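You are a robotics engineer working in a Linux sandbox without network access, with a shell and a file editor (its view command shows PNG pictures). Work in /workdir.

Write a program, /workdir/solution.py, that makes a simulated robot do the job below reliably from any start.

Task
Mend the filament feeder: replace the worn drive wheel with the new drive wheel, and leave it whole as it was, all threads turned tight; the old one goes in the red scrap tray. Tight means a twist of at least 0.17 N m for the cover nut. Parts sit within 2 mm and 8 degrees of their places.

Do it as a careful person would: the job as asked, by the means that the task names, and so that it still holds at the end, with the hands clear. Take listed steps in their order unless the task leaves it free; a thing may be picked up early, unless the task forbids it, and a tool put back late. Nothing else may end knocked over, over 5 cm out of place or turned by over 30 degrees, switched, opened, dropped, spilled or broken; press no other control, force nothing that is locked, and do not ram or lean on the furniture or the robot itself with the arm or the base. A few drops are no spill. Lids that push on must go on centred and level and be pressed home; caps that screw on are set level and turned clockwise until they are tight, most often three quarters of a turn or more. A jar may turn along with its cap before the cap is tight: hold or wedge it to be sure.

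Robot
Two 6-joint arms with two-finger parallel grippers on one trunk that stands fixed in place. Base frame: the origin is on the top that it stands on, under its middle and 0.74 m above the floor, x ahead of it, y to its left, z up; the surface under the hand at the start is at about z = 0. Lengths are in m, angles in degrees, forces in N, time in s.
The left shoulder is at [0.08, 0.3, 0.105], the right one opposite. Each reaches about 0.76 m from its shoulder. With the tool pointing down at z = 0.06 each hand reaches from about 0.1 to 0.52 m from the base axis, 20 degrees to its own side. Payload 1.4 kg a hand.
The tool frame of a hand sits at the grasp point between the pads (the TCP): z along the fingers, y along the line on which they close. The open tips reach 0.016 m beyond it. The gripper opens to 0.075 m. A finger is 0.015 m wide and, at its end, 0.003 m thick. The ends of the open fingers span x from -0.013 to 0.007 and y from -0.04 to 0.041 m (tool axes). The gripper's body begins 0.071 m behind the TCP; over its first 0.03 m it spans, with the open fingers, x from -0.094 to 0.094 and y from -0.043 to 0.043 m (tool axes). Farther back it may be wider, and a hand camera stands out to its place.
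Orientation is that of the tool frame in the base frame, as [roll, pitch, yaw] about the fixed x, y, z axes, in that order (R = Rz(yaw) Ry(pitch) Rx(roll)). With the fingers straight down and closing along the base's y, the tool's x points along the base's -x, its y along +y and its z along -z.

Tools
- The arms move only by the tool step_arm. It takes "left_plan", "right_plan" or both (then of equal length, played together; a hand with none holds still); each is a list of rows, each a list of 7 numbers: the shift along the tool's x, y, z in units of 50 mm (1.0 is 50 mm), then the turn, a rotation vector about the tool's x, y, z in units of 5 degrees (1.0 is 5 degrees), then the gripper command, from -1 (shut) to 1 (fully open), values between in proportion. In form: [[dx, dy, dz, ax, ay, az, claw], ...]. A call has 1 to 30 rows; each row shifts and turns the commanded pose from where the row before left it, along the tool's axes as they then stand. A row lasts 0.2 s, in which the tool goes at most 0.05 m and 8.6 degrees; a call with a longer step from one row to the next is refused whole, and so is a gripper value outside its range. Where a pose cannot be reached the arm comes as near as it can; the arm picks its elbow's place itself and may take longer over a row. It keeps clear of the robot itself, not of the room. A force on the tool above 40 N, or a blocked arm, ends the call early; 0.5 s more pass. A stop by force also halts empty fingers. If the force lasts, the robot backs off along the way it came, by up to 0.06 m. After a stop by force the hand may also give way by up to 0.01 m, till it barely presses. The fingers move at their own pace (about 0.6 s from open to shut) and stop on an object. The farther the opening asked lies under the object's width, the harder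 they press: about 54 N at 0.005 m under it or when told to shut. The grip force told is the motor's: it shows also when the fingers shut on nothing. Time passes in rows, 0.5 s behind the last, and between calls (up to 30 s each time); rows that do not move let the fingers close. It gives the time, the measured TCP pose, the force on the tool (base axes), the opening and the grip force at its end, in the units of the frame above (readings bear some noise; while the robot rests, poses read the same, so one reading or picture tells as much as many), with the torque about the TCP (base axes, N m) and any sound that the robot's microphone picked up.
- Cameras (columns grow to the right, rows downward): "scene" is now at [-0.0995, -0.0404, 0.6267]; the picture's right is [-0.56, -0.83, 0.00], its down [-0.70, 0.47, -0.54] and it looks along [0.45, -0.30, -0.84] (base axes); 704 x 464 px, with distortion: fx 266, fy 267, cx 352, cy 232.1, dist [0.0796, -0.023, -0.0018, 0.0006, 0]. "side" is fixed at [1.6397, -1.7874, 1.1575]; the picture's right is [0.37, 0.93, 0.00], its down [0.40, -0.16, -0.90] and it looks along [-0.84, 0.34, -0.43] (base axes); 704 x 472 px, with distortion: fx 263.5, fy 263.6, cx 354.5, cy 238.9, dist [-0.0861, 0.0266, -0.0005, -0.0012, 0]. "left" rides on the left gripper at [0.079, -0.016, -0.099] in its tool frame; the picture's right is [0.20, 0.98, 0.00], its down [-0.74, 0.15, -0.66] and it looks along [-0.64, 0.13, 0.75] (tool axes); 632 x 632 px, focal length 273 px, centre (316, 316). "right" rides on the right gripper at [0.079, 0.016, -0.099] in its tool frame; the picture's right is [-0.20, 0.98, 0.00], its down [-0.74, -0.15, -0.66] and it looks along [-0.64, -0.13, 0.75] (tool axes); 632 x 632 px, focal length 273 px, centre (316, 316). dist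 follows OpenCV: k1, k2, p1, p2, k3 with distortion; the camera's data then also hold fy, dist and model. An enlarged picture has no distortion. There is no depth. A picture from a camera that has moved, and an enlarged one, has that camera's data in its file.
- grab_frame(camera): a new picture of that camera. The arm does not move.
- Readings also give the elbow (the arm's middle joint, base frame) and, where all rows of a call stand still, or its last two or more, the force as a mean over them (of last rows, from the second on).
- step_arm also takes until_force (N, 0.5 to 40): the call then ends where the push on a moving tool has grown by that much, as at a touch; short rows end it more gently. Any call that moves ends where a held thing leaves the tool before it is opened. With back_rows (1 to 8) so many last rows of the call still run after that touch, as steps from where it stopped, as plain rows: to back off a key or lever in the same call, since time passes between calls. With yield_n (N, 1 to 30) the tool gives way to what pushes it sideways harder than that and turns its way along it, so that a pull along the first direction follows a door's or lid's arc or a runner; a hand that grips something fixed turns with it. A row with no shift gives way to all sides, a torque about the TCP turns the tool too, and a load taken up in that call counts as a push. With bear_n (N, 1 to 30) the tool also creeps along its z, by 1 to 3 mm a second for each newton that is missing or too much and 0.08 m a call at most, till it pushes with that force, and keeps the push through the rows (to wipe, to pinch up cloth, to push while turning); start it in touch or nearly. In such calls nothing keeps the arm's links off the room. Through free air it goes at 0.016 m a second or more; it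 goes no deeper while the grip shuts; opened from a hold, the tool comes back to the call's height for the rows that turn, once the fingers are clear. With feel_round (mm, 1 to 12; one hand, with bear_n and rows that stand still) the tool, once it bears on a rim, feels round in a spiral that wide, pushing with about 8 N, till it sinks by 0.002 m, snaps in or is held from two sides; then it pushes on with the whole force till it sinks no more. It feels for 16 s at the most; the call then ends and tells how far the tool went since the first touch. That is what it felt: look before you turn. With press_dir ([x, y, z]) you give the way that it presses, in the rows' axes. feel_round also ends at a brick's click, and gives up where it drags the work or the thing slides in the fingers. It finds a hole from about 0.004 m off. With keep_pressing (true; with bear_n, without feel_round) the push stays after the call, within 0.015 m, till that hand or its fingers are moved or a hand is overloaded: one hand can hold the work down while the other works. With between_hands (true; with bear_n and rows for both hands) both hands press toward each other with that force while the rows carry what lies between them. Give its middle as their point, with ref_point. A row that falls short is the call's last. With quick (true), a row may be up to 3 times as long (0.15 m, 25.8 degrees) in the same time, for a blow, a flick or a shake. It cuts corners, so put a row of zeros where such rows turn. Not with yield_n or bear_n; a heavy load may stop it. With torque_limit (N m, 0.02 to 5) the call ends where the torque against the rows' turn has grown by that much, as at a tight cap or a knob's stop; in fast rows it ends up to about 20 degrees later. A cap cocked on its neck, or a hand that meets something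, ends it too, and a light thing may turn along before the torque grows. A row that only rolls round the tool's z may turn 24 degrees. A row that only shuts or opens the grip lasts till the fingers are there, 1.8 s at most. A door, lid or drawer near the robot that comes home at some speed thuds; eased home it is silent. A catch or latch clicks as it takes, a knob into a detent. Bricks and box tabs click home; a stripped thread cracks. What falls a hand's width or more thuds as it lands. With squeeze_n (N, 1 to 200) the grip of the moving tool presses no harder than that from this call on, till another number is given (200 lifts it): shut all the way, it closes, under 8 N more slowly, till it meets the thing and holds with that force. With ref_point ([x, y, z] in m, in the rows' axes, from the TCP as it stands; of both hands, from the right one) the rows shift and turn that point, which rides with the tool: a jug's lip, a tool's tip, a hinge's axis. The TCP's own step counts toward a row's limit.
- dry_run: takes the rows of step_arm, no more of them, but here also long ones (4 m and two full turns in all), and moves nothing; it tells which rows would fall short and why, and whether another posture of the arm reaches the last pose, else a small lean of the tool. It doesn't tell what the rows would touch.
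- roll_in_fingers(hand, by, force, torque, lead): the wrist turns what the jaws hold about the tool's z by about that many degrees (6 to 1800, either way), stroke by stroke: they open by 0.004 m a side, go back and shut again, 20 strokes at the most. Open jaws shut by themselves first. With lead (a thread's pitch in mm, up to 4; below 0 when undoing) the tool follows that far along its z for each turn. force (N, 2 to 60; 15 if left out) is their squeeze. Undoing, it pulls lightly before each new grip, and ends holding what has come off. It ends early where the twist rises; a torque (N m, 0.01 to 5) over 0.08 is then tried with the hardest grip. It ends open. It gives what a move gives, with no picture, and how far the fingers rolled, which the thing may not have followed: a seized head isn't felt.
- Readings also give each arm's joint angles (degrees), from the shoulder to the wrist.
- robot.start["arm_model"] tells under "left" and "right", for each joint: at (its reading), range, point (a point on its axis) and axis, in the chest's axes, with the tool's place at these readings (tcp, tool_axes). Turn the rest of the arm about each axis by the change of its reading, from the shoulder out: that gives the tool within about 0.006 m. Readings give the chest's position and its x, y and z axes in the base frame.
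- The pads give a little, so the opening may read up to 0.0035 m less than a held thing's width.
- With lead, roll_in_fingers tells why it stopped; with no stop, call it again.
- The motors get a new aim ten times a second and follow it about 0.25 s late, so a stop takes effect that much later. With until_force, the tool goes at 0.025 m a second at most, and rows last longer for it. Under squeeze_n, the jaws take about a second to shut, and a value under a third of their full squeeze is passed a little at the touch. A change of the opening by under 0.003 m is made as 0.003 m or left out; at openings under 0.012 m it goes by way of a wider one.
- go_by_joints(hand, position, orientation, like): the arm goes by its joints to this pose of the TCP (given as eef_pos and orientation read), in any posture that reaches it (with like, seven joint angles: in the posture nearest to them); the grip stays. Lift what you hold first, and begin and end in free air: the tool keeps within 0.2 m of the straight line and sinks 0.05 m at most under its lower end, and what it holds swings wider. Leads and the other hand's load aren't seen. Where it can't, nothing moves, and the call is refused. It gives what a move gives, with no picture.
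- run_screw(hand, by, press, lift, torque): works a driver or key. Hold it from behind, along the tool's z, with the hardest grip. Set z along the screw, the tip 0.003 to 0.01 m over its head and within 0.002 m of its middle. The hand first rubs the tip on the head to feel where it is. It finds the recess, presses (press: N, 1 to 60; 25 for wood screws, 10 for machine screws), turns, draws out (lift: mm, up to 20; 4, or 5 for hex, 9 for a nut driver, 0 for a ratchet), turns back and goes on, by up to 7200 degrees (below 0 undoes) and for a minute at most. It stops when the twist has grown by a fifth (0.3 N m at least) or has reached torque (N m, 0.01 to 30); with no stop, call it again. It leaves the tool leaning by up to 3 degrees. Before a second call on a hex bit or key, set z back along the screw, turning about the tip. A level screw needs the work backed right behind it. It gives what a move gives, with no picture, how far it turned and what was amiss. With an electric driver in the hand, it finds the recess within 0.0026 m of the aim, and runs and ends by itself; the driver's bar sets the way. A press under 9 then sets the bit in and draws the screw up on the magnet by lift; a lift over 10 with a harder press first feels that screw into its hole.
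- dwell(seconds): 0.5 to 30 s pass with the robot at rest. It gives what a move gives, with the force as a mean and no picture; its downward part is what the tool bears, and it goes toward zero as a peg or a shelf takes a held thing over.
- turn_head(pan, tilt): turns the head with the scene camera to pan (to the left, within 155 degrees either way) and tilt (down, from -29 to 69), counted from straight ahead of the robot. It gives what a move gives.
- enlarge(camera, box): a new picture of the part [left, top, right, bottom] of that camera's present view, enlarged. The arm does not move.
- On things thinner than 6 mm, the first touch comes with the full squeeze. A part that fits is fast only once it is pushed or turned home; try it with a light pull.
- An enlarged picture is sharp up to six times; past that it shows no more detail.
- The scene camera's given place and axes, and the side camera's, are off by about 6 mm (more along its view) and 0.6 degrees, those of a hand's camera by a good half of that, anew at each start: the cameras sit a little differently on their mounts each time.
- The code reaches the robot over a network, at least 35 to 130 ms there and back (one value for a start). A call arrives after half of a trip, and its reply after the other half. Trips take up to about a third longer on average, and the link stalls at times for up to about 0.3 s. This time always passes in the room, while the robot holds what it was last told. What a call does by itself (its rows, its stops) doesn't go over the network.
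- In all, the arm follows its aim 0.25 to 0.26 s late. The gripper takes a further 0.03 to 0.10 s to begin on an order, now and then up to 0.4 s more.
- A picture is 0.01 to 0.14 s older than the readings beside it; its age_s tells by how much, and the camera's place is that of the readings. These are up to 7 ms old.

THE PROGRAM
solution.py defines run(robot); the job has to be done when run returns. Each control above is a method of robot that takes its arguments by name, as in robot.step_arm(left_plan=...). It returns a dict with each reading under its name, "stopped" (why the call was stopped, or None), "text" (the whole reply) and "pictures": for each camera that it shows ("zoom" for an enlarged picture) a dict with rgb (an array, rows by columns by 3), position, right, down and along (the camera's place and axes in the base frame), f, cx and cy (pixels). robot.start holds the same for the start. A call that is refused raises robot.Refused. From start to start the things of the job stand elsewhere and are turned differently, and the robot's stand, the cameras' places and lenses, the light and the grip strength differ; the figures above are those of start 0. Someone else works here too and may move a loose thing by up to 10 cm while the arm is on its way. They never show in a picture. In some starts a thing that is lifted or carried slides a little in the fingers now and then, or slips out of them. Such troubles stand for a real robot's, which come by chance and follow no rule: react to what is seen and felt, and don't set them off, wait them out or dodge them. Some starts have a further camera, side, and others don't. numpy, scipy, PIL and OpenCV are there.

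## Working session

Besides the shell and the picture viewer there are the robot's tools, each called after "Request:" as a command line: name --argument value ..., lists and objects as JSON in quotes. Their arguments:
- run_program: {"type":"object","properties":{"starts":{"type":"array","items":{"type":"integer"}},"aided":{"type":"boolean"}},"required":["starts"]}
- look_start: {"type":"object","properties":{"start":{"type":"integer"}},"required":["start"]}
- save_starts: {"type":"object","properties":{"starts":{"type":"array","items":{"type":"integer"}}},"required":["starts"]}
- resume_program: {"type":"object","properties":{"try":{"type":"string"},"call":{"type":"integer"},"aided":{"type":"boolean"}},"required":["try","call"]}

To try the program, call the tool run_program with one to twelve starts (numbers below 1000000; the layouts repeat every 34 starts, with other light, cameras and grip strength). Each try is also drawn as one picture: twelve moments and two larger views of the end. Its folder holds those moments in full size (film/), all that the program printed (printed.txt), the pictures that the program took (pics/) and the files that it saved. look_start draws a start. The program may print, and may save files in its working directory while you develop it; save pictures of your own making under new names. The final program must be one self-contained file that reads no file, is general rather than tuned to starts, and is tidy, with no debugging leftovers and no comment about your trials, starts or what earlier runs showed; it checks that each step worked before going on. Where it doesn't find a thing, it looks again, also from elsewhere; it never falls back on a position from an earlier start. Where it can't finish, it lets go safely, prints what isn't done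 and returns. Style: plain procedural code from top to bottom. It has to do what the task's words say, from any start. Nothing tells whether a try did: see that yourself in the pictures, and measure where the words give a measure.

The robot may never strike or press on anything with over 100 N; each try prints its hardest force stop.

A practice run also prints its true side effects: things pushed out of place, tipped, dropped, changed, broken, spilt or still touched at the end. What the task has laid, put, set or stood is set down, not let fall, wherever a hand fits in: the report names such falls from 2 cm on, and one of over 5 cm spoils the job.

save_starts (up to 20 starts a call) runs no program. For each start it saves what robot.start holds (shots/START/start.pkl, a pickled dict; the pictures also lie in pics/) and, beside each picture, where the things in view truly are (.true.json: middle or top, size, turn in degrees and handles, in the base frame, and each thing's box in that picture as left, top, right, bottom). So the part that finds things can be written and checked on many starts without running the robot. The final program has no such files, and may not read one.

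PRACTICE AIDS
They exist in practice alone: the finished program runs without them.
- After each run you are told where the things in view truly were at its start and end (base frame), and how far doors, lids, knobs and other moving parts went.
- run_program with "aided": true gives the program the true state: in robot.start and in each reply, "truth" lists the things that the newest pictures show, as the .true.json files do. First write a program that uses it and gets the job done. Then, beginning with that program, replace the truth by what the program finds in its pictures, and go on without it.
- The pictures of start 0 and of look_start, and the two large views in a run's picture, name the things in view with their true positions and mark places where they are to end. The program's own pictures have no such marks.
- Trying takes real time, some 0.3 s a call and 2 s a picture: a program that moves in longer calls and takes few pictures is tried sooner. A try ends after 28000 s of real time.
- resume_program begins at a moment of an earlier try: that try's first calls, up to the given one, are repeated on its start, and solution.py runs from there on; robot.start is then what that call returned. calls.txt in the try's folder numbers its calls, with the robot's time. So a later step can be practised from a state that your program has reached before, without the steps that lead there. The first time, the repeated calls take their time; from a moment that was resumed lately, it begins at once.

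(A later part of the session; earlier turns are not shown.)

```bash
cd /workdir && cat task.py
```

```text
FINE, FAIR, ROUGH = (.5, 1, .5, .7), (.8, 1, .7, 1.5), (2, 1.5, 1, 2)
GENTLE, HARDEST = 35, 200
TRIES = 8
def before_shoulder(reach, bearing):
    return upright(S.shoulders[S.hand] + turn([0, 0, bearing]) @ (reach, 0, 35), bearing + 180)
def find_feeder():
    """Looks for the feeder with the scene camera, then with each hand's, and takes the arm on its side."""
    for pan in (None, 0, -45, 45) if S.has_head else [None]:
        if pan is not None:
            S.robot.turn_head(pan=pan, tilt=55)
        S.feeder, score = match([overview()], FEEDER_MARKS, 180)
        log('feeder match', score)
        if score > .62:
            return take_arm('left' if S.feeder[1, 3] > 0 else 'right')
    for hand, inward in (('left', -1), ('right', 1)):
        take_arm(hand)
        home = hand_pose()
        for reach, bearing in ((270, 10), (170, 20), (230, 35)):
            travel(before_shoulder(reach, inward * bearing))
            S.feeder, score = match([snap(WHOLE)], FEEDER_MARKS, 180)
            log('feeder match', hand, score)
            if score > .58:
                return
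        travel(home)
    S.hand = None
    raise Hopeless('the feeder is not to be seen')
def over_feeder(point, roll):
    """The upright pose at a point of the feeder with the wrist rolled about this far."""
    point = carry(S.feeder, point)
    out = point - S.points[0]
    return upright(point, np.degrees(np.arctan2(out[1], out[0])) + 180 + roll)
def measure_up():
    """Looks at the feeder from several sides, to learn where it and the hand truly are, and at what stands round it."""
    face_feeder()
    S.views, S.finger_views, S.fitted, pictures = [], [], np.zeros(16), [(overview(), None)]
    travel(raised(hand_pose(), 140 - hand_pose()[2, 3]), over_feeder((0, 0, 140), 0))
    pose, score = match([snap(WHOLE)], FEEDER_MARKS, 180)
    log('hand match', score, gap(S.feeder, pose))
    S.feeder = S.feeder0 = pose if score > .5 else S.feeder
    for roll in (0, 85, -85, 40, -40, 20):
        travel(over_feeder((0, 0, 138 - 4 * len(S.views)), roll))
        p = snap(NEAR if S.views else WIDE)
        see_fingers(p)
        see_feeder(p, len(S.views) < 3, True)
        pictures += [(snap(WHOLE), S.q), (overview(), None)]
        log(S.fitted, len(S.finger_views))
        if len(S.views) == 4:
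            break
    if len(S.views) < 3:
        raise Hopeless('the feeder cannot be made out from near by')
    for p, q in pictures:
        if q is not None:
            p['view'] = S.mount @ inv(hand_pose(q))
        for X in (slab(75, 55, 0, 0, 7), slab(58, 31, 0, 0, 95)):
            paint(p['hidden'], p, carry(p['view'] @ S.feeder, X), 2)
    pictures = [p for p, q in pictures if S.has_head or q is not None]
    S.tray, tray = match(pictures, TRAY_MARKS, 180)
    S.leaflet, leaflet = match(pictures, LEAFLET_MARKS, 360)
    log('tray', tray, S.tray[:3, 3], yaw_of(S.tray), 'leaflet', leaflet, S.leaflet[:3, 3], yaw_of(S.leaflet))
    if leaflet < .58:
        S.leaflet = None
    find_tray()
    find(S.new)
def height(part):
    return carry(inv(S.feeder) @ pose_of(part), part.middle)[2] - part.height / 2
def off_centre(part):
    return np.hypot(*(inv(S.feeder @ part.seat) @ pose_of(part))[:2, 3])
def close_on(part, squeeze, pose):
    grip(0, squeeze_n=squeeze)
    if abs(S.width - part.width + 1) > 3:
        grip(part.width + 13)
        travel(raised(hand_pose(), 25), pace=6)
        part.pose, part.state = pose, 'lost'
        raise Trouble(f'the fingers missed the {part.name}')
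    part.grasp = inv(hand_pose()) @ pose
    part.grasp[1, 3] -= carry(part.grasp, part.middle)[1]
    if part.grasp[2, 2] > 0 and not part.sided:
        part.grasp = part.grasp @ part.over
    S.held = part
    log('closed', part.name, rel())
def let_go():
    part, S.held = S.held, None
    part.pose = hand_pose() @ part.grasp
    if abs(S.force[2]) > 3:
        send([S.q] * 2)
    grip(part.width + 13)
def leave(part, state):
    let_go()
    part.state = state
    travel(raised(hand_pose(), part.height + 10), pace=6)
def reach_round(part, goal):
    """Brings the open fingers down round a part that is on the feeder."""
    above = raised(goal, part.bite + 5)
    S.opening = part.width + 13
    go_over(above)
    see_feeder(snap(NEAR), learn=True)
    settle(above, (1.5, 3, 1, 1.5))
    travel(goal, pace=5)
    see_feeder(snap(NEAR))
    settle(goal, FAIR)
def take_hold(part, rise=0.0):
    """Grips a part that is on its pin, this far above its seat."""
    pose = raised(S.feeder @ part.seat, rise)
    reach_round(part, grasp_for(part, pose, part.bite))
    close_on(part, HARDEST if part.kind in ('knob', 'bearing') else GENTLE, pose)
def draw_up(part):
    """Pulls the held part straight up till it is clear of its pin, the harder the tighter it sits."""
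    goal = raised(hand_pose(), part.entry + 9 - height(part))
    for _ in range(9):
        travel(goal, pace=4)
        log('draw', rel())
        if height(part) > part.entry + 3:
            part.state = 'loose'
            return
        if S.force[2] < -34:
            break
        goal = raised(goal, 5)
    raise Trouble(f'the {part.name} does not come off')
def regrip_nut(nut, way, squeeze):
    """Winds the open hand back round the nut and grips it anew; gives the grip's point and the room for a stroke."""
    point = carry(S.feeder @ nut.seat, (0, 0, 18.5 + nut.rise))
    if S.held:
        let_go()
    spin(point, -way * room_to_turn(point, -way))
    settle(upright(point, yaw_of(hand_pose())), (1.5, 1.2, 1.2, 5))
    close_on(nut, squeeze, raised(S.feeder @ nut.seat, nut.rise))
    return point, room_to_turn(point, way)
def comes_up():
    """Tries the held part with a light pull."""
    before = hand_pose()
    travel(raised(before, 8), pace=4)
    log('pulled', rel())
    if hand_pose()[2, 3] > before[2, 3] + 4:
        return True
    travel(before)
    return False
def unscrew(nut):
    reach_round(nut, over_feeder(carry(nut.seat, (0, 0, 18.5 + nut.rise)), -100))
    for stroke in range(16):
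        point, by = regrip_nut(nut, -1, GENTLE if stroke else HARDEST)
        rise = min(by / 360, 6 - nut.rise)
        spin(point, -by, rise)
        nut.rise += rise
        log('turned', nut.rise, S.reply['time'], rel())
        if nut.rise > 5.5 and comes_up():
            return draw_up(nut)
    leave(nut, 'lost')
    raise Trouble('a cover nut does not come loose')
def set_down(part, goal):
    """Lowers the held part till it bears on what is under it, and lets go."""
    go_over(raised(goal, 9))
    settle(raised(goal, 7), ROUGH)
    for _ in range(5):
        goal = raised(goal, -3)
        travel(goal, pace=3)
        log('down', rel(), gap(hand_pose(), goal))
        if hand_pose()[2, 3] > goal[2, 3] + 2.5:
            break
    leave(part, 'loose')
def park(part):
    upright_enough = abs(skew_of(part)) < LEAN
    if upright_enough:
        see_held()
    set_down(part, best_of(ways_to_lay(part, free_spot(part)), part.width + 16, obstacles())[0])
    pose = recognise(part, part.pose) if upright_enough else None
    part.pose, part.state = (part.pose, 'lost') if pose is None else (pose, 'loose')
def pick_up(part):
    """Takes a loose part, after a last look at it from just above."""
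    goal, lift = grasp_for(part, part.pose, part.height - 1), np.ptp(carry(part.pose, part.body)[:, 2])
    S.opening = part.width + 16
    go_over(raised(goal, lift + 12))
    pose = recognise(part, part.pose)
    if pose is None:
        part.state = 'lost'
        raise Trouble(f'the {part.name} is not where it was')
    change, part.pose = pose @ inv(part.pose), pose
    if tilt_of(frame(turn(turn_of(change) * (1, 1, 0)))) > 30 and part.sided:
        raise Trouble(f'the {part.name} lies the other way round')
    goal = (change if part.kind == 'cover' else frame(t=carry(pose, part.middle) - carry(inv(change) @ pose, part.middle))) @ goal
    settle(raised(goal, lift + 5), ROUGH)
    travel(goal, pace=5)
    settle(goal, FAIR, tries=4)
    close_on(part, GENTLE, pose)
    travel(raised(hand_pose(), 20), pace=6)
def fetch(part, skew=8):
    """Gets the part to hang square in the fingers, right side up, unless it turns out to be on its pin."""
    for _ in range(12):
        if S.held is part:
            if abs(skew_of(part)) < LEAN:
                see_held()
            if abs(skew_of(part)) < skew:
                return
            park(part)
        elif part.state == 'lost':
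            find(part)
        elif part.state == 'loose':
            pick_up(part)
        else:
            return
    raise Trouble(f'the {part.name} cannot be set upright')
def lies_in_tray(part):
    x, y, z = np.abs(carry(inv(S.tray) @ pose_of(part), part.middle))
    return part is not S.held and x < 66 and y < 46 and z < 24
def scrap(part):
    """Lays the part in the tray unless it is there, and looks at it there."""
    if part.state == 'lost':
        find(part)
        find_tray()
    if not lies_in_tray(part):
        fetch(part, LEAN)
        find_tray()
        see_held()
        options = [(np.hypot(x, y) / 10, T) for x, y, z in grid(range(-36, 37, 18), (-18, 0, 18), [3])
                   for _, T in ways_to_lay(part, S.tray @ flat(x, y, z), 20)]
        set_down(part, best_of(options, part.width + 13, obstacles())[0])
    look_at(carry(part.pose, (0, 0, 20)), backs=(-15, 15))
    if recognise(part, part.pose) is None:
        part.state = 'lost'
        raise Trouble(f'the {part.name} is not in the tray')
def thread_on(part, depth, pushes):
    """Lowers the held part over its pin till it has entered by this depth; gives the part's pose at the height of the bench."""
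    options = ways_to_lay(part, S.feeder @ raised(part.seat, 10 * (part.kind == 'wheel')))
    if part.kind == 'nut':
        options = [(abs(wrap(yaw_of(T) - yaw_of(over_feeder(part.seat[:3, 3], 95)))) / 5, T) for _, T in options]
    foot = best_of(options, part.width + 13, obstacles())[0] @ part.grasp
    foot[2, 3] = S.feeder[2, 3]
    go_over(raised(foot, part.entry + 8) @ inv(part.grasp))
    for _ in range(6):
        see_held()
        for _ in range(3):
            see_feeder(snap(NEAR))
            before = S.q
            if settle(raised(foot, part.entry + 3.5) @ inv(part.grasp), FINE, part.grasp[:3, 3]) and S.q is before:
                break
        log('aimed', part.name, rel(), where(part))
        for push in pushes:
            travel(raised(foot, part.entry - push) @ inv(part.grasp), pace=2)
            log('sunk', height(part), rel(), where(part))
            if height(part) < part.entry - depth and off_centre(part) < 2.5:
                return foot
            if off_centre(part) > 1.4:
                break
        travel(raised(foot, part.entry + 5) @ inv(part.grasp), pace=4)
    park(part)
    raise Trouble(f'the {part.name} does not go on')
def push_down(part, foot, level):
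    """Brings the threaded part's underside down to this level, the harder the tighter it goes."""
    S.heard = ''
    for push in range(1, 45, 6):
        travel(raised(foot, level - push) @ inv(part.grasp), pace=4)
        log('pushed', height(part), rel(), where(part))
        if height(part) < level + 1 or S.force[2] > 30 or 'snap' in S.heard:
            break
def press_home(knob):
    """Presses on the knob with the fingertips till it snaps on."""
    top = over_feeder(carry(knob.seat, (0, 0, knob.height + 16)), 0)
    grip(13)
    go_over(raised(top, 5))
    for push in range(10, 70, 8):
        travel(raised(top, -push), pace=4)
        log('pressed', rel(), where(knob))
        if S.force[2] > 31 or 'snap' in S.heard:
            break
    travel(raised(top, 12), pace=6)
    grip(knob.width + 13)
def start_nut(nut):
    """Sets the held nut on its stud and turns it, till a pull shows that it has taken the thread."""
    for _ in range(4):
        foot = thread_on(nut, -1, (5,))
        by = room_to_turn(hand_pose()[:3, 3], 1, 100)
        travel(*[foot @ flat(0, 0, nut.entry - 6, -yaw) @ inv(nut.grasp) for yaw in np.linspace(0, by, 8)])
        log('started', by, height(nut), rel(), where(nut))
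        if not comes_up():
            nut.rise = 6 - by / 360
            return
    park(nut)
    raise Trouble('a cover nut does not take the thread')
def put_on(part):
    if part.kind in ('bearing', 'knob'):
        grip(0, squeeze_n=HARDEST)
        push_down(part, thread_on(part, 3.5, (7, 15, 23, 30)), part.seat[2, 3] - 2 * (part is S.knob))
    elif part.kind == 'nut':
        start_nut(part)
    else:
        push_down(part, thread_on(part, 7, (12,)), max(part.seat[2, 3], 52))
    leave(part, 'fitted')
def seat_wheel(wheel, level):
    """Turns the wheel under a light push till its socket takes the shaft's hexagon."""
    goal = min((S.feeder @ upright((0, 0, level + 27), yaw) for yaw in (35, 215)), key=lambda T: strain(T) + strain(T @ flat(0, 0, 0, 70)))
    reach_round(wheel, goal)
    close_on(wheel, GENTLE, S.feeder @ flat(0, 0, level))
    for _ in range(9):
        spin(goal[:3, 3] - (0, 0, 6), 8, swing=3)
        log('wheel', height(wheel), rel())
        if height(wheel) < level - 3:
            break
def tighten(nut):
    """Turns the nut by small steps with the hardest grip; tells whether the twist rose well above what is asked."""
    point, _ = regrip_nut(nut, 1, HARDEST)
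    yaw, twists = yaw_of(hand_pose()), [0]
    for by in range(3, 42, 3):
        travel(upright(point, yaw - by))
        twists.append(S.torque[2])
        if np.mean(twists[-2:]) > .35:
            break
    log('twists', np.array(twists), where(nut))
    return np.mean(sorted(twists)[-2:]) > .29
def screw_on(nut):
    """Starts the nut, tries it with a pull, runs it down and tightens it."""
    reach_round(nut, over_feeder(carry(nut.seat, (0, 0, 18.5 + nut.rise)), 100))
    for _ in range(16):
        starting, due = nut.rise > 5.5, nut.rise == 0
        point, by = regrip_nut(nut, 1, GENTLE)
        sink = min(by / 360, nut.rise)
        spin(point - (0, 0, 5 * starting), by, -sink)
        nut.rise -= sink
        log('turned', nut.rise, S.torque[2], S.lead[5], rel())
        if starting and comes_up():
            draw_up(nut)
            raise Trouble('a cover nut did not take the thread')
        if (due or S.torque[2] > .13 and nut.rise < 2) and tighten(nut):
            return leave(nut, 'fitted')
    leave(nut, 'lost')
    raise Trouble('a cover nut does not get tight')
def remove(part):
    """Takes a part off and lays it on the bench, or the worn wheel in the tray."""
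    if part.state == 'lost':
        find(part)
    if part.state == 'fitted' and part.kind == 'nut':
        unscrew(part)
    elif part.state == 'fitted':
        take_hold(part, part.rise)
        draw_up(part)
    if part is S.worn:
        return scrap(part)
    if not S.held and distance(carry(part.pose, part.body), [block(S.feeder, slab(62, 36, 0, 30, 99))]).min() < 10:
        pick_up(part)
    if S.held:
        park(part)
    if part.state == 'lost':
        raise Trouble(f'the {part.name} is not where it was laid')
def refit(part):
    """Puts a part in its place and makes it fast, and looks whether it sits right."""
    fetch(part)
    if S.held:
        checkpoint(part.name + ' held')
        put_on(part)
    if part.kind == 'nut':
        screw_on(part)
    if part is S.knob and 'snap' not in S.heard:
        press_home(part)
    home = part.seat[2, 3]
    for _ in range(4):
        level = level_of(part)
        if level is None:
            part.state = 'lost'
            raise Trouble(f'the {part.name} is not in its place')
        part.rise = max(level - home, 0)
        if part.rise < 1.5:
            return
        if part.kind == 'nut':
            break
        if part.kind == 'wheel' and part.rise > 6:
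            seat_wheel(part, level)
        else:
            take_hold(part, part.rise)
            push_down(part, S.feeder, home - 2)
        leave(part, 'fitted')
    raise Trouble(f'the {part.name} does not go home')
def persist(step, part):
    for tries_left in reversed(range(TRIES)):
        try:
            if S.held and S.held.state == 'fitted':
                leave(S.held, 'fitted')
            return step(part)
        except Trouble as trouble:
            log('TROUBLE', trouble, where(part))
            checkpoint('trouble')
            if not tries_left:
                raise Hopeless(trouble)
```

```bash
cd /workdir && cat vis.py scene.py calib.py
```

```text
import numpy as np, cv2
from scipy.spatial.transform import Rotation as Rot

def frame(R=None, t=(0, 0, 0)):
    T = np.eye(4)
    if R is not None:
        T[:3, :3] = R
    T[:3, 3] = t
    return T
def turn(v):
    return cv2.Rodrigues(np.radians(np.asarray(v, float)))[0]
def turn_of(R):
    return Rot.from_matrix(R[:3, :3]).as_rotvec(degrees=True)
def flat(x, y, z=0.0, yaw=0.0):
    return frame(turn([0, 0, yaw]), (x, y, z))
inv = np.linalg.inv
def carry(T, X):
    return np.asarray(X, float) @ T[:3, :3].T + T[:3, 3]
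def camera_pose(p):
    U, _, V = np.linalg.svd(np.c_[p['right'], p['down'], p['along']])
    return frame(U @ V, np.asarray(p['position']) * 1000)
def pixels(p, X):
    z = np.maximum(X[..., 2], 5.0)
    return np.stack([p['f'] * X[..., 0] / z + p['cx'] - .5, p['f'] * X[..., 1] / z + p['cy'] - .5], -1)
def slab(hx, hy, cut, z0, z1, bevel=0.0, at=(0, 0)):
    out = []
    for b, z in ((bevel, z0), (0, z0 + bevel), (0, z1 - bevel), (bevel, z1)):
        for sx in (1, -1):
            for sy in (1, -1):
                out += [(at[0] + sx * (hx - b), at[1] + sy * (hy - cut - .41 * b), z), (at[0] + sx * (hx - cut - .41 * b), at[1] + sy * (hy - b), z)]
    return np.array(out, float)
def drum(r, z0, z1, bevel=0.0, at=(0, 0), n=48):
    a = np.arange(n) * 2 * np.pi / n
    return np.vstack([np.c_[at[0] + (r - b) * np.cos(a), at[1] + (r - b) * np.sin(a), np.full(n, z)]
                      for b, z in ((bevel, z0), (0, z0 + bevel), (0, z1 - bevel), (bevel, z1))])
RIM = 144
def rim(r, z, lobes=0, depth=0.0, at=(0, 0)):
    a = np.arange(RIM) * 2 * np.pi / RIM
    r = r - depth * np.abs(np.sin(a * lobes / 2)) ** 1.6
    return np.c_[at[0] + r * np.cos(a), at[1] + r * np.sin(a), np.full(RIM, z)]
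def ramp(x, a, b):
    return np.clip((x - a) / (b - a), 0, 1)
def likeness(rgb, colour):
    r, g, b = np.moveaxis(np.asarray(rgb, np.float32), -1, 0)
    top = np.maximum(np.maximum(r, g), b) + 6
    warm, hue = (r - b) / top, (g - b) / np.maximum(r - b, 1)
    if colour == 'orange':
        return ramp(warm, .25, .45) * ramp(hue, .13, .24) * ramp(hue, .62, .52)
    if colour == 'red':
        return ramp(warm, .2, .4) * ramp(hue, .24, .13)
    if colour == 'brass':
        return ramp(warm, .12, .35) * ramp(hue, .5, .6)
    if colour == 'blue':
        return ramp((b - g) / top, .2, .32)
    if colour == 'dark':
        return ramp(np.abs(warm), .35, .15) * ramp(top, 150, 90)
    if colour == 'grey':
        return ramp(np.abs(warm), .3, .1)
    if colour == 'bench':
        return ramp(warm, -.06, -.12) * ramp((b - g) / top, .24, .17)
    if colour == 'paper':
        return ramp(warm, -.06, 0) * ramp(warm, .3, .2) * ramp(top, 70, 110)
    if colour == 'vivid':
        return ramp(np.abs(warm), .35, .55)
    return np.full(r.shape, .6)
def outline(p, X, spacing=5.0):
    """Points along the outline of a convex body (camera axes), with outward normals in the picture."""
    uv = pixels(p, X)
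    i = np.arange(RIM) if len(X) == RIM else cv2.convexHull(uv.astype(np.float32), returnPoints=False)[:, 0]
    j = np.roll(i, -1)
    side = uv[j] - uv[i]
    length = np.linalg.norm(side, axis=1) + 1e-9
    ends = np.cumsum(length)
    s = np.arange(spacing / 2, ends[-1], max(spacing, ends[-1] / 1500))
    k = np.searchsorted(ends, s)
    w = 1 - (ends[k] - s) / length[k]
    za, zb = np.maximum(X[i[k], 2], 5), np.maximum(X[j[k], 2], 5)
    w = (w * za / (w * za + (1 - w) * zb))[:, None]
    P = X[i[k]] * (1 - w) + X[j[k]] * w
    n = np.c_[side[k, 1], -side[k, 0]] / length[k, None]
    n *= np.sign(np.sum(n * (pixels(p, P) - uv[i].mean(0)), 1))[:, None]
    return P, n
def paint(mask, p, X, grow):
    hull = cv2.convexHull(np.clip(pixels(p, X), -2e4, 2e4).round().astype(np.int32))
    cv2.fillConvexPoly(mask, hull, 1)
    if grow: cv2.polylines(mask, [hull], True, 1, int(2 * grow + 1))
def visible(p, T, bodies, hidden, spacing=5.0):
    """Bodies come nearest first, as (corners, colour); those without a colour only hide others."""
    mask = hidden.copy()
    H, W = mask.shape
    out = []
    for b, (X, colour) in enumerate(bodies):
        X = carry(T, X)
        if colour:
            P, n = outline(p, X, spacing)
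            uv = pixels(p, P).round().astype(int)
            ok = (uv.min(1) > 4) & (uv[:, 0] < W - 5) & (uv[:, 1] < H - 5) & (P[:, 2] > 20)
            ok[ok] = mask[uv[ok, 1], uv[ok, 0]] == 0
            if ok.any():
                out.append((P[ok], n[ok], colour, b))
        paint(mask, p, X, 3)
    return out
def edge_scores(p, P, n, colour, reach):
    d = np.arange(-reach - 4, reach + 5, dtype=np.float32)
    g = pixels(p, P)[:, None] + n[:, None] * d[None, :, None]
    along = np.c_[-n[:, 1], n[:, 0]][:, None]
    line = np.mean([cv2.remap(p['soft'], (g + k * along).astype(np.float32), None, cv2.INTER_LINEAR, borderMode=cv2.BORDER_REPLICATE)
                    for k in (-1.5, 0, 1.5)], 0)
    step = np.linalg.norm(line[:, 2:] - line[:, :-2], axis=2)
    a, b, c = step[:, 2:-4], step[:, 3:-3], step[:, 4:-2]
    like = likeness(line, colour)
    inside, outside = like[:, 1:-7], like[:, 7:-1]
    if colour == 'dark':
        outside = outside * ramp(line[:, 7:-1].sum(2) / (line[:, 1:-7].sum(2) + 9), 1.6, 1)
    level = b / (np.linalg.norm(line[:, 4:-4], axis=2) + 40)
    score = level / (level + .1) * (.1 + inside) * (1.15 - outside) * ((b >= a) & (b > c)) * (b > 4)
    return score, d[4:-4] + np.clip(.5 * (a - c) / np.minimum(a - 2 * b + c, -1e-6), -.5, .5)
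def find_edges(p, P, n, colour, reach):
    score, d = edge_scores(p, P, n, colour, reach)
    k = (score * np.exp(-.5 * (d / (reach * .8)) ** 2)).argmax(1)
    r = np.arange(len(k))
    return d[r, k], score[r, k]
def shifted(T, centre, x):
    return T @ frame(t=centre + x[:3]) @ frame(turn(x[3:])) @ frame(t=-np.asarray(centre, float))
def search(p, T0, bodies, hidden, centre, loose, reach):
    """A wide, rough search round the pose T0 for the place where most of the outline lies on edges."""
    seen = visible(p, T0, bodies, hidden, 7)
    if not seen:
        return T0
    P, n = (np.vstack([s[k] for s in seen]) for k in (0, 1))
    score = np.vstack([edge_scores(p, *s[:3], reach)[0] for s in seen]).astype(np.float32)
    score[:, [0, -1]] = 0
    J = jacobian(p, P, n, carry(T0, centre)) @ np.kron(np.eye(2), T0[:3, :3]) * loose
    rng = np.random.default_rng(0)
    best = np.zeros((1, 6))
    last = 1e3
    for width in np.geomspace(max(reach / 5, 2), 1.5, 7):
        field = np.max([np.roll(np.pad(score, ((0, 0), (40, 40))), k, 1) * np.exp(-.5 * (k / width) ** 2)
                        for k in range(-int(2 * width), int(2 * width) + 1)], 0)
        root = np.linalg.cholesky(inv(np.eye(6) + J.T @ J / len(J) * 3 / last ** 2))
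        x = np.vstack([best, best[rng.integers(len(best), size=2500)] + rng.normal(size=(2500, 6)) @ root.T])
        k = np.clip(np.rint(x @ J.T).astype(int) + reach + 40, 0, field.shape[1] - 1)
        value = field[np.arange(len(J)), k].mean(1) - .002 * (x ** 2).sum(1)
        best, last = x[np.argsort(-value)[:30]], width
    return shifted(T0, centre, best[0] * loose)
def jacobian(p, P, n, centre):
    z = P[:, 2]
    G = p['f'] / z[:, None] * np.c_[n, -(n[:, 0] * P[:, 0] + n[:, 1] * P[:, 1]) / z]
    return np.c_[G, np.radians(np.cross(P - centre, G))]
def fit(p, T0, bodies, hidden, centre, loose, reaches=(16, 8, 4, 3), first=None):
    """Moves the pose T0 (thing in camera) till the outlines lie on edges. loose: spread of the guess in the thing's axes."""
    T = T0.copy() if first is None else first
    D = inv(T0) @ T
    x = np.r_[carry(D, centre) - centre, turn_of(D)]
    prior = np.diag(1 / np.asarray(loose, float) ** 2)
    B = np.kron(np.eye(2), T0[:3, :3])
    for reach in reaches:
        seen = visible(p, T, bodies, hidden)
        if not seen:
            return T0, dict(share=0, count=0)
        P, n = (np.vstack([s[k] for s in seen]) for k in (0, 1))
        off, score = np.hstack([find_edges(p, *s[:3], reach) for s in seen])
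        J = jacobian(p, P, n, carry(T, centre)) @ B
        dx = np.zeros(6)
        for scale in np.geomspace(reach * .7, max(.7, reach * .15), 8):
            w = np.minimum(score, .5) / (1 + ((off - J @ dx) / scale) ** 2) ** 2
            H = J.T @ (J * w[:, None]) + prior
            dx = np.linalg.solve(H, J.T @ (w * off) - prior @ x)
        x += dx
        T = shifted(T0, centre, x)
    miss = off - J @ dx
    good = (np.abs(miss) < 1.5) & (score > .08)
    body = np.hstack([np.full(len(s[0]), s[3]) for s in seen])
    return T, dict(share=good.mean(), count=good.sum(), good=good, miss=miss, score=score, body=body, n=n, uv=pixels(p, P) + n * off[:, None], spread=np.sqrt(np.diag(inv(H))), x=x, H=H - prior)
def fingers(width):
    shape = ((16.2, -3.5, 4.8, .15, 2), (14.7, -7.1, 6.3, .15, 2.8), (-13, -29.3, 6.3, .4, 7.9), (-66, -74, 7, 1, 30))
    rings = [[[(x, s * (width / 2 + y), z) for x, y in ((x0, gap), (x1, gap), (x1, thick), (x0, thick / 2))]
              for z, x0, x1, gap, thick in shape] for s in (1, -1)]
    palm = [(x, y, z) for x in (-75, 12) for y in (-55, 55) for z in (-64, -160)]
    return [np.array(X, float) for X in [palm] + [r[2] + r[3] for r in rings] + [r[0] + r[1] + r[2] for r in rings]]
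def soften(p):
    p['soft'] = cv2.GaussianBlur(p['rgb'].astype(np.float32), (0, 0), .8)
    return p
def grid(xs, ys, zs):
    return np.array(list(itertools.product(xs, ys, zs)), float)
def ground(p, uv, z):
    """The points at the height z that these pixels look at."""
    C = inv(p['view'])
    ray = np.c_[(np.asarray(uv) + .5 - (p['cx'], p['cy'])) / p['f'], np.ones(len(uv))] @ C[:3, :3].T
    return C[:3, 3] + ray * (z - C[2, 3]) / np.minimum(ray[:, 2:], -1e-3)
def sample(p, image, X, outside=0.0):
    u, v = np.moveaxis(np.rint(pixels(p, carry(p['view'], X))).astype(int), -1, 0)
    i, j = np.clip(v, 0, image.shape[0] - 1), np.clip(u, 0, image.shape[1] - 1)
    return np.where((i == v) & (j == u) & (p['hidden'][i, j] == 0), image[i, j], outside)
def shade(p, colour):
    if colour not in p:
        p[colour] = likeness(p['soft'], colour)
    return p[colour]
BENCH = (118, 135, 147)
def tint_of(p, X):
    """Gains for red, green and blue that give the bench top, the bluest large thing among these points, its own colour."""
    rgb = np.array([sample(p, p['soft'][..., k], X, np.nan) for k in range(3)]).T + 2
    rgb = np.vstack([rgb[np.isfinite(rgb[:, 0])], BENCH])
    blue = np.log(rgb[:, 2] / rgb[:, 0])
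    rgb = rgb[np.abs(blue - np.sort(blue)[len(blue) * 5 // 6]) < .1]
    tint = np.log(BENCH) - np.median(np.log(rgb / rgb.mean(1)[:, None]), 0)
    return np.exp(np.clip(tint - tint.mean(), -.2, .2)).astype(np.float32)
def match(pictures, marks, period):
    """The pose on the bench at which a thing's marks, as (colour, points), best show their colours, and how well they do."""
    plan = np.moveaxis(np.mgrid[-200:1000:4, -900:900:4, 0:1], 0, -1)[:, :, 0]
    maps = {}
    for colour, z in {(colour, z) for colour, X in marks for z in X[:, 2]}:
        seen = [sample(p, shade(p, colour), plan + (0, 0, z), np.nan) for p in pictures]
        maps[colour, z] = np.float32((np.nansum(seen, 0) + .02) / (np.isfinite(seen).sum(0) + .05))
    best = None, 0
    for yaw in range(0, period, 3):
        R = turn([0, 0, yaw])
        score = np.prod([sum(np.roll(maps[colour, x[2]], np.rint(R[:2] @ x / -4).astype(int), (0, 1)) for x in X) / len(X) for colour, X in marks], 0)
        score = cv2.blur(score, (3, 3)) ** (1 / len(marks))
        if score.max() > best[1]:
            best = frame(R, plan.reshape(-1, 3)[score.argmax()]), score.max()
    return best
def border(hx, hy, z):
    return np.vstack([grid(np.linspace(-.8, .8, 7) * hx, (-hy, hy), [z]), grid((-hx, hx), np.linspace(-.8, .8, 5) * hy, [z])])
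EASEL = frame(turn([62, 0, 0]))
FEEDER_MARKS = [('blue', grid((0, -8, 8), (0, -8, 8), [97])), ('orange', grid((-42, -32, -22, 22, 32, 42), (-17, 17), [79])),
                ('grey', border(70, 50, 7)), ('bench', border(83, 63, 0))]
TRAY_MARKS = [('red', np.vstack([grid([0], [0], [3]), border(50, 32, 3)])), ('red', border(71, 51, 30)), ('bench', border(92, 72, 18))]
LEAFLET_MARKS = [(colour, carry(EASEL, [(x, y, 0) for y, xs in rows.items() for x in xs])) for colour, rows in (
    ('vivid', {64: (138, 160, 180), 76: (-53,), 92: (42,), 130: (-12,), 210: (-150, -53), 222: (155,)}),
    ('paper', {90: (-115, -85, -18, 92), 125: (-165, -60, 25, 75), 250: (-160, -70, 30)}),
    ('paper', {16: (-200, -120, 15, 50, 85, 125, 165, 200)}))] + [('bench', grid(range(-200, 201, 40), (-14, -40), [0]))]
HEART = np.array([0, 0, 80.0])
def see_fingers(p):
    bodies = [(X, 'dark' if k > 2 else None) for k, X in enumerate(fingers(p['width']))]
    eye, clear = inv(S.mount0)[:3, 3], np.zeros_like(p['hidden'])
    T = search(p, search(p, S.mount0, bodies, clear, eye, MOUNT, 36), bodies, clear, eye, MOUNT, 12)
    T, info = fit(p, S.mount0, bodies, clear, eye, MOUNT, (5, 3, 3), T)
    if info['share'] > .85:
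        S.finger_views.append(info)
        S.mount = T
    return info
def play_motion(q):
    T, J = chain(q + S.bias)
    J[:3] += np.radians(np.cross(J[3:].T, carry(S.feeder, HEART) - T[:3, 3])).T
    return np.kron(np.eye(2), S.feeder[:3, :3].T) @ J
def calibrate():
    """Joint offsets, the camera's seat and the feeder's place that best explain all views so far."""
    eye = inv(S.mount0)[:3, 3]
    weights = []
    for q, T, H in S.views:
        J = play_motion(q) * PLAY
        weights.append(inv(np.linalg.cholesky(inv(H / 4 + 1e-4 * np.eye(6)) + J @ J.T)))
    def misfit(x):
        mount, feeder = shifted(S.mount0, eye, x[6:12]), S.feeder0 @ flat(*x[12:])
        out = [x / np.r_[[2] * 6, MOUNT, 10, 10, 1, 3]]
        out += [np.linalg.cholesky(v['H'] + 1e-6 * np.eye(6)).T @ (x[6:12] - v['x']) / np.sqrt(len(S.finger_views)) for v in S.finger_views]
        for (q, T, _), W in zip(S.views, weights):
            D = inv(mount @ inv(chain(q + x[:6])[0]) @ feeder) @ T
            out.append(W @ np.r_[carry(D, HEART) - HEART, turn_of(D)])
        return np.hstack(out)
    for _ in range(3):
        r = misfit(S.fitted)
        J = np.array([(misfit(S.fitted + d) - r) / .01 for d in .01 * np.eye(16)]).T
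        S.fitted = S.fitted - np.linalg.lstsq(J, r, rcond=None)[0]
    x = S.fitted
    S.bias, S.mount, S.feeder, S.play = x[:6], shifted(S.mount0, eye, x[6:12]), S.feeder0 @ flat(*x[12:]), np.zeros(6)
def take_up_play(T, H):
    S.play = np.zeros(6)
    D = inv(S.mount @ inv(hand_pose()) @ S.feeder) @ T
    J = play_motion(S.q)
    S.play = -np.linalg.solve(J.T @ H @ J + np.diag(.5 / PLAY ** 2), J.T @ H @ np.r_[carry(D, HEART) - HEART, turn_of(D)])
```

```bash
cd /workdir && cat see.py find.py
```

```text
def make_part(name, kind, width, height, seat, entry, bite, colour, model, lobes=0, under=None):
    """A part's frame stands in the middle of its underside. It goes onto its pin at the height entry, and on the feeder the
    fingers reach down over it by bite. model is its outline from above, under that from below where the two differ."""
    body = slab(58, 22, 9, 0, 9) if kind == 'cover' else drum(width / 2 + .3, 0, height, n=16)
    return SimpleNamespace(name=name, kind=kind, width=width, height=height, seat=flat(*seat), entry=entry, bite=bite, colour=colour,
                           model=model, lobes=lobes, under=under, body=body, middle=np.array([0, 0, height / 2]),
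                           over=frame(turn([0, 180, 0]), (0, 0, height)), sided=False, state='fitted', pose=None, grasp=None, rise=0.0)
def list_parts():
    nut = [(rim(3.35, 12), 'any'), (rim(12.08, 11.7, 18, .6), 'any'), (drum(12, 3, 12), None), (rim(12.18, .3, 18, .6), 'any')]
    knob = [(drum(13, 2, 15), None), (rim(17, 15, 8, 1.8), 'blue'), (drum(17, 6, 15), None), (rim(17, .6, 8, 1.8), 'blue')]
    wheel = [(rim(4.35, 18), 'any'), (rim(15.05, 17.6), 'any'), (drum(15, 3, 18), None), (rim(15.05, .4), 'any')]
    bearing = [(rim(6.45, 9), 'any'), (rim(11.28, 9), 'blue'), (drum(14.1, 0, 9, .6), 'any')]
    socket = [(drum(6.4, 18, 18, n=6), 'any')] + wheel[1:]
    S.knob = make_part('feed knob', 'knob', 32, 16, (0, 0, 81), 91, 13, 'blue', knob, 8, [(rim(4.3, 16), 'any')] + knob)
    S.nuts = [make_part('cover nut', 'nut', 24, 12, (x, 0, 79), 86.3, 9.5, 'any', nut, 18) for x in (-46, 46)]
    S.cover = make_part('cover', 'cover', 44, 9, (0, 0, 70), 91, 8.5, 'orange', [(slab(58, 22.1, 9, 0, 9, 1), 'orange')])
    S.bearing = make_part('bearing', 'bearing', 28, 9, (0, 0, 60), 91, 7.5, 'blue', bearing)
    S.worn = make_part('worn wheel', 'wheel', 30, 18, (0, 0, 42), 91, 8, 'any', wheel, 0, socket)
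    S.new = make_part('new wheel', 'wheel', 30, 18, (0, 0, 42), 91, 7, 'brass', wheel, 0, socket)
    S.new.state = 'lost'
    S.new.sided = S.knob.sided = True
    S.parts = [S.knob, *S.nuts, S.cover, S.bearing, S.worn, S.new]
PINS = [drum(4, 42, 91, n=8)] + [drum(r, 42, z, at=(x, 0), n=8) for x in (-46, 46) for r, z in ((3, 86.3), (5.3, 70))]
GEAR = [X * (end, end, 1) for end in (1, -1) for X in (slab(24, 8, 0, 42, 53, at=(40, -21)), slab(4, 9, 0, 42, 56, at=(15, -27)),
                                                        slab(4, 9, 0, 42, 56, at=(15, 27)), drum(10, 42, 58, at=(26.5, 0), n=8))]
FRAME = [(X, None) for X in PINS + GEAR] + [(slab(58, 31.15, 8, 40.6, 42.1, .7), 'red'), (slab(24, 24, 0, 7, 36), None), (slab(75, 55, .5, 2.4, 7.2, .5), 'grey')]
WHOLE, WIDE, NEAR, CLOSE = (0, 0, 632, 632), (86, 0, 546, 460), (146, 50, 486, 390), (216, 180, 416, 380)
def pose_of(part):
    return hand_pose() @ part.grasp if part is S.held else S.feeder @ part.seat if part.state == 'fitted' else part.pose
def picture(camera, box):
    reply = S.reply
    p = soften(dict(S.robot.enlarge(camera=camera, box=[int(v) for v in box])['pictures']['zoom']))
    p['hidden'] = np.zeros(p['rgb'].shape[:2], np.uint8)
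    if camera == 'scene':
        p['view'] = S.scene_view = inv(camera_pose(p))
        cube = grid((-1, 1), (-1, 1), (-1, 1))
        for hand in ('left', 'right'):
            tool = tool_of(reply, hand)
            shoulder, elbow, wrist = S.shoulders[hand], np.array(reply[hand + '_elbow']) * 1000, carry(tool, (-44, 0, -240))
            for a, b in ((shoulder * (1, 1, 0), shoulder), (shoulder, elbow), (elbow + (0, 0, 50), wrist), (wrist, carry(tool, (-35, 0, -90)))):
                paint(p['hidden'], p, carry(p['view'], np.vstack([a + 36 * cube, b + 36 * cube])), 0)
            for X in fingers(reply[hand + '_grip_width'] * 1000):
                paint(p['hidden'], p, carry(p['view'] @ tool, X), p['f'] / 100)
        around = grid(range(100, 400, 10), range(-250, 250, 10), [0])
    else:
        p['view'], p['width'] = S.mount @ inv(hand_pose()), S.width
        for X in fingers(S.width):
            paint(p['hidden'], p, carry(S.mount, X), p['f'] / 110)
        paint(p['hidden'], p, grid((-55, 55), (45, 150), [100]), 0)
        around = hand_pose()[:3, 3] * (1, 1, 0) + grid(range(-160, 161, 10), range(-160, 161, 10), [0])
    if camera not in S.tint:
        S.tint[camera] = tint_of(p, around)
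    p['soft'] *= S.tint[camera]
    return p
def snap(box):
    return picture(S.hand, box)
def overview():
    height, width = S.start['pictures']['scene']['rgb'].shape[:2]
    return picture('scene', (0, 0, width, height)) if S.has_head else zoom_on('scene', grid((100, 450), (-400, 400), [0]), 100)
def zoom_on(camera, X, margin):
    """An enlarged picture of these points and what lies round them."""
    lens = S.start['pictures'][camera]
    view = S.mount @ inv(hand_pose()) if camera == S.hand else S.scene_view
    uv = pixels(lens, carry(view, (X[:, None] + margin * grid((-1, 1), (-1, 1), [0])).reshape(-1, 3)))
    size = np.array(lens['rgb'].shape[1::-1])
    side = np.clip(np.ptp(uv, axis=0).max(), 130, size.min())
    corner = np.clip((uv.min(0) + uv.max(0) - side) / 2, 0, size - side)
    return picture(camera, (*corner, *corner + side))
def see_feeder(p, rough=False, learn=False):
    """Fits the feeder's outline, which tells where the hand truly is."""
    bodies = [(carry(inv(S.feeder) @ pose_of(q), q.body), None) for q in S.parts if q is S.held or q.state != 'lost' and q is not S.cover]
    if S.cover is not S.held and S.cover.state != 'lost':
        bodies.append((carry(inv(S.feeder) @ pose_of(S.cover), S.cover.model[0][0]), 'orange' if S.cover.state == 'fitted' else None))
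    bodies += FRAME
    guess = T = S.mount @ inv(hand_pose()) @ S.feeder
    loose = np.array([10, 10, 8, 3.5, 3.5, 4]) if rough else np.array([2, 2, 2, .5, .5, .6])
    for reach in (70, 40, 16) if rough else (20,):
        T = search(p, T, bodies, p['hidden'], HEART, loose, reach)
    T, info = fit(p, guess, bodies, p['hidden'], HEART, loose, (6, 4, 3), T)
    good = info['share'] > .65 and info['count'] > 60
    if good:
        if learn:
            S.views.append((S.q, T, info['H']))
            calibrate()
        take_up_play(T, info['H'])
        p['view'] = S.mount @ inv(hand_pose())
    log('feeder', info['share'], info['count'], info.get('x'), 'play', S.play)
    return good
def see_part(p, part, guess, loose, hidden=None):
    """The part's pose near a guess, and the share of its outline that is seen there."""
    hidden = p['hidden'] if hidden is None else hidden
    guess, loose = p['view'] @ guess, np.array(loose, float)
    from_below = guess[:3, 2] @ carry(guess, part.middle) > 0
    over, model = (part.over, part.under or part.model) if from_below else (np.eye(4), part.model)
    lobes = 6 if from_below and part.kind == 'wheel' else part.lobes
    if part.kind != 'cover':
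        loose[5] = 45 / lobes if lobes else .01
    best = guess @ over, dict(share=0, count=0)
    for phase in np.array([0, 1, -1, 2, -2]) * 72 / lobes if lobes else [0]:
        start = T = guess @ over @ flat(0, 0, 0, phase)
        reach = int(3 * max(*loose[:3], loose[5] * (part.kind == 'cover')) * p['f'] / max(guess[2, 3], 50)) + 4
        for reach in (min(reach, 160), 24) if reach > 36 else (reach,):
            T = search(p, T, model, hidden, part.middle, loose, reach)
        T, info = fit(p, start, model, hidden, part.middle, loose, (5, 4, 3), T)
        if info['count'] > 25 and info['share'] > best[1]['share']:
            best = T, info
    log('see', part.name, best[1]['share'], best[1]['count'], best[1].get('x'))
    return inv(p['view']) @ best[0] @ over, best[1]['share']
def see_held():
    """Measures how the part sits in the fingers."""
    part = S.held
    p = snap(NEAR if part.kind == 'cover' else CLOSE)
    for loose, least in (((.8, .8, .8, 1.2, 1.2, 1), .8), ((3, 3, 3, 6, 6, 1), .6)):
        pose, share = see_part(p, part, pose_of(part), loose)
        if share > least:
            part.grasp = inv(hand_pose()) @ pose
            break
    log('held', carry(part.grasp, part.middle), np.degrees(part.grasp[:2, 2]), S.width)
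def level_of(part):
    """The height of the part's underside on its shaft or studs as the hand's camera sees it; None if it is not there."""
    see_feeder(snap(NEAR))
    foot = S.feeder @ flat(*part.seat[:2, 3])
    p = zoom_on(S.hand, carry(foot, np.vstack([part.body + (0, 0, z) for z in (part.seat[2, 3], part.entry)])), 8)
    def look(level):
        hidden = p['hidden'].copy()
        for X in PINS:
            top = (level + part.height) * (part.kind == 'cover' or abs(X[:, 0].mean() - part.seat[0, 3]) < 1)
            if X[:, 2].max() > max(top, level):
                paint(hidden, p, carry(p['view'] @ S.feeder, np.maximum(X, (-99, -99, max(top, level)))), 4)
        pose, share = see_part(p, part, raised(foot, level), (.6, .6, 1.2, 1, 1, .5), hidden)
        return share, pose[2, 3] - foot[2, 3]
    share, level = look(max(look(level) for level in np.arange(part.seat[2, 3], part.entry, 3))[1])
    log('level', part.name, share, level, where(part))
    return level if share > .62 else None
def edge_fields(p):
    """For each of eight directions, how surely an edge runs that way near each pixel."""
    light = np.linalg.norm(p['soft'], axis=2, keepdims=True) + 40
    gx, gy = (cv2.Sobel(p['soft'], cv2.CV_32F, *order) / (4 * light) for order in ((1, 0), (0, 1)))
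    rise = [np.linalg.norm(gx * np.cos(a) + gy * np.sin(a), axis=2) for a in np.arange(8) * np.pi / 8]
    level = [np.maximum(rise[k - 4] - 1.2 * rise[k] - .01, 0).astype(np.float32) for k in range(8)]
    return np.array([cv2.GaussianBlur(cv2.dilate(x / (x + .05), np.ones((4, 4))), (0, 0), .8) for x in level])
def likely_poses(p, part, farthest):
    """Poses of the part, standing or on its side, whose rims lie on edges in the picture; the best come first."""
    fields, eye = edge_fields(p), inv(p['view'])[:3, 3]
    if S.leaflet is not None:
        page = carry(p['view'] @ S.leaflet @ EASEL, grid(range(-215, 216, 43), range(15, 316, 30), [0]))
        if (page[:, 2] > 30).any():
            paint(p['hidden'], p, page[page[:, 2] > 30], 0)
    fields[:, p['hidden'] > 0] = .25
    colour = cv2.blur(shade(p, part.colour).astype(np.float32) * (p['hidden'] == 0), (25, 25))
    busy = cv2.blur(fields.max(0) * (p['hidden'] == 0), (61, 61)) + (part.kind == 'cover')
    uv = np.argwhere(((colour > .12) & (busy > .08))[::3, ::3])[:, ::-1] * 3
    if part.kind == 'cover':
        turns = [turn([0, 0, yaw]) for yaw in range(0, 180, 3)]
        ring = np.array([(x, y, 0) for x in range(-42, 43, 14) for y in (-22, 22)] + [(x, y, 0) for x in (-58, 58) for y in (-9, -3, 3, 9)], float)
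        along = np.where(np.abs(ring[:, :1]) > 50, (0, 1, 0), (1, 0, 0))
    else:
        turns = [np.eye(3)] + [turn([0, 0, yaw]) @ turn([0, 90, 0]) for yaw in range(0, 180, 15)]
        ring = drum(part.width / 2, 0, 0, n=20)[:20]
        along = np.cross((0, 0, .05), ring)
    others = np.array([carry(pose_of(q), q.middle) for q in S.parts if q is not part and q.state != 'lost' and q is not S.cover])
    found = []
    for R, floor in itertools.product(turns, (2, 44, 62, 80)):
        spots = ground(p, uv, floor - ((part.body - part.middle) @ R.T)[:, 2].min())
        keep = (np.linalg.norm(spots - eye, axis=1) < farthest) & (np.linalg.norm(spots[:, None] - others, axis=2).min(1) > 14)
        spots = spots[keep & ((floor < 10) | (np.abs(carry(inv(S.feeder), spots)[:, :2]) < (62, 36)).all(1))]
        facing = np.sign((eye - spots) @ R[:, 2])[:, None, None] * R[:, 2] * part.height / 2
        X = spots[:, None] + ring @ R.T
        X = np.concatenate([X + facing, np.where(((eye - spots) @ R @ ring.T > 0)[..., None], X - facing, X + facing)], 1)
        a, b = pixels(p, carry(p['view'], X)), pixels(p, carry(p['view'], X + np.vstack([along, along]) @ R.T))
        way = np.rint(np.arctan2((b - a)[..., 1], (b - a)[..., 0]) * 8 / np.pi).astype(int) % 8
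        u, v = np.moveaxis(np.clip(np.rint(a).astype(int), 0, np.array(colour.shape[::-1]) - 1), -1, 0)
        score = fields[way, v, u].mean(1)
        found += [(score[k], frame(R, spots[k]) @ frame(t=-part.middle)) for k in np.argsort(-score)[:40]]
    out = []
    for score, pose in sorted(found, key=lambda f: -f[0]):
        at = pixels(p, carry(p['view'] @ pose, part.middle))
        if all(np.linalg.norm(at - other) > 14 or abs(pose[2, 2] - T[2, 2]) > .5 for _, T, other in out):
            out.append((score, pose, at))
    log('likely', part.name, [(round(float(s), 2), carry(inv(S.feeder), T[:3, 3]).round().tolist(), round(tilt_of(T))) for s, T, _ in out[:5]])
    return [pose for score, pose, _ in out[:5] if score > .42]
def recognise(part, guess):
    """The part's pose if the hand's camera, enlarged, shows it near the guess with either face up; else None."""
    p = zoom_on(S.hand, carry(guess, part.body), 10)
    best = 0, None
    for loose in ((3, 3, 3, .5, .5, 4), (4, 4, 4, 9, 9, 4)):
        for start in (guess, guess @ part.over) if part.under and abs(facing(part, guess)) > .4 else [guess]:
            pose, share = see_part(p, part, start, loose)
            best = max(best, (share + .07 * (part is S.knob and facing(part, start) < 0), pose), key=lambda b: b[0])
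        if best[0] > .88:
            break
    return best[1] if best[0] > .72 else None
def facing(part, pose):
    """1 if the part's top faces the hand's camera, -1 if its underside does, 0 if it is seen edge on."""
    ray = (hand_pose() @ inv(S.mount))[:3, 3] - carry(pose, part.middle)
    return pose[:3, 2] @ ray / np.linalg.norm(ray)
def confirm(part, pose):
    """Looks at a find again, from near by and from another side, where one of its faces shows."""
    middle = carry(pose, part.middle)
    edge_on = [middle + side * np.cross(pose[:3, 2], (0, 0, 170)) + (0, 0, 215) for side in (1, -1)]
    look_at(middle, 2 * edge_on if abs(pose[2, 2]) < .5 else [(hand_pose() @ inv(S.mount))[:3, 3]])
    for guess in [pose] + [T for T in likely_poses(snap(WHOLE), part, 480) if np.linalg.norm(carry(T, part.middle) - middle) < 30]:
        seen = recognise(part, guess)
        if seen is not None:
            return seen
    return None
def places_to_look(part):
    feeder = S.feeder[:3, 3]
    if part.pose is not None:
        last = part.pose[:3, 3] * (1, 1, 0)
        yield from [last + (0, 0, 80 * (np.abs(carry(inv(S.feeder), last)[:2]) < (62, 36)).all())] * 2
    for middle in [feeder] + [feeder + d for d in grid((-200, 200), (-200, 200), [0])]:
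        for pose in likely_poses(zoom_on('scene', middle[None], 230), part, 1200)[:2]:
            yield pose[:3, 3]
        if middle is feeder:
            yield from carry(S.feeder, drum(140, 0, 0, n=6)[:6])
    yield from carry(S.feeder, drum(300, 0, 0, n=8)[:8])
def find(part):
    """Searches for a part whose place is not known, on its own pin first if it was lost there."""
    grip(75)
    if part.pose is not None and np.hypot(*(inv(S.feeder @ part.seat) @ part.pose)[:2, 3]) < 12:
        go_over(raised(grasp_for(part, S.feeder @ part.seat, part.bite), part.entry - part.seat[2, 3] + part.bite + 8))
        level = level_of(part)
        if level is not None and level < part.entry - .5:
            part.state, part.rise = 'fitted', level - part.seat[2, 3]
            return
    eyes = []
    for place in places_to_look(part):
        if np.linalg.norm((place - S.shoulders[S.hand])[:2]) > 580:
            continue
        eyes.append(look_at(place, eyes[-1:]))
        seen = (recognise(part, guess) for guess in likely_poses(snap(WHOLE), part, 480))
        pose = next((pose for pose in seen if pose is not None), None)
        pose = None if pose is None else confirm(part, pose)
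        if pose is not None:
            part.pose, part.state = pose, 'loose'
            log('FOUND', part.name, where(part))
            return
    raise Hopeless(f'the {part.name} is not to be found')
def tray_guesses():
    yield S.tray
    for pan in (0, -50, 50) if S.has_head else [0]:
        face_feeder(pan)
        pose, score = match([overview()], TRAY_MARKS, 180)
        face_feeder()
        if score > .55:
            yield pose
    yield from (flat(*at) for at in carry(S.feeder, drum(200, 0, 0, n=6)[:6]))
def find_tray():
    """Looks at the tray from above, as it may have been moved."""
    for pose in tray_guesses():
        for _ in range(2):
            look_at(carry(pose, (0, 0, 20)), backs=(-15, 15))
            p = snap(WHOLE)
            if S.held:
                paint(p['hidden'], p, carry(p['view'] @ pose_of(S.held), S.held.body), 3)
            pose, score = match([p], TRAY_MARKS, 180)
            log('tray', score, pose[:3, 3], yaw_of(pose))
            if score > .72:
                S.tray = pose
                return
            if score < .5:
                break
    raise Hopeless('the scrap tray is not to be found')
def face_feeder(aside=0):
    if S.has_head:
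        S.robot.turn_head(pan=float(np.degrees(np.arctan2(S.feeder[1, 3], S.feeder[0, 3])) + aside), tilt=58)
```

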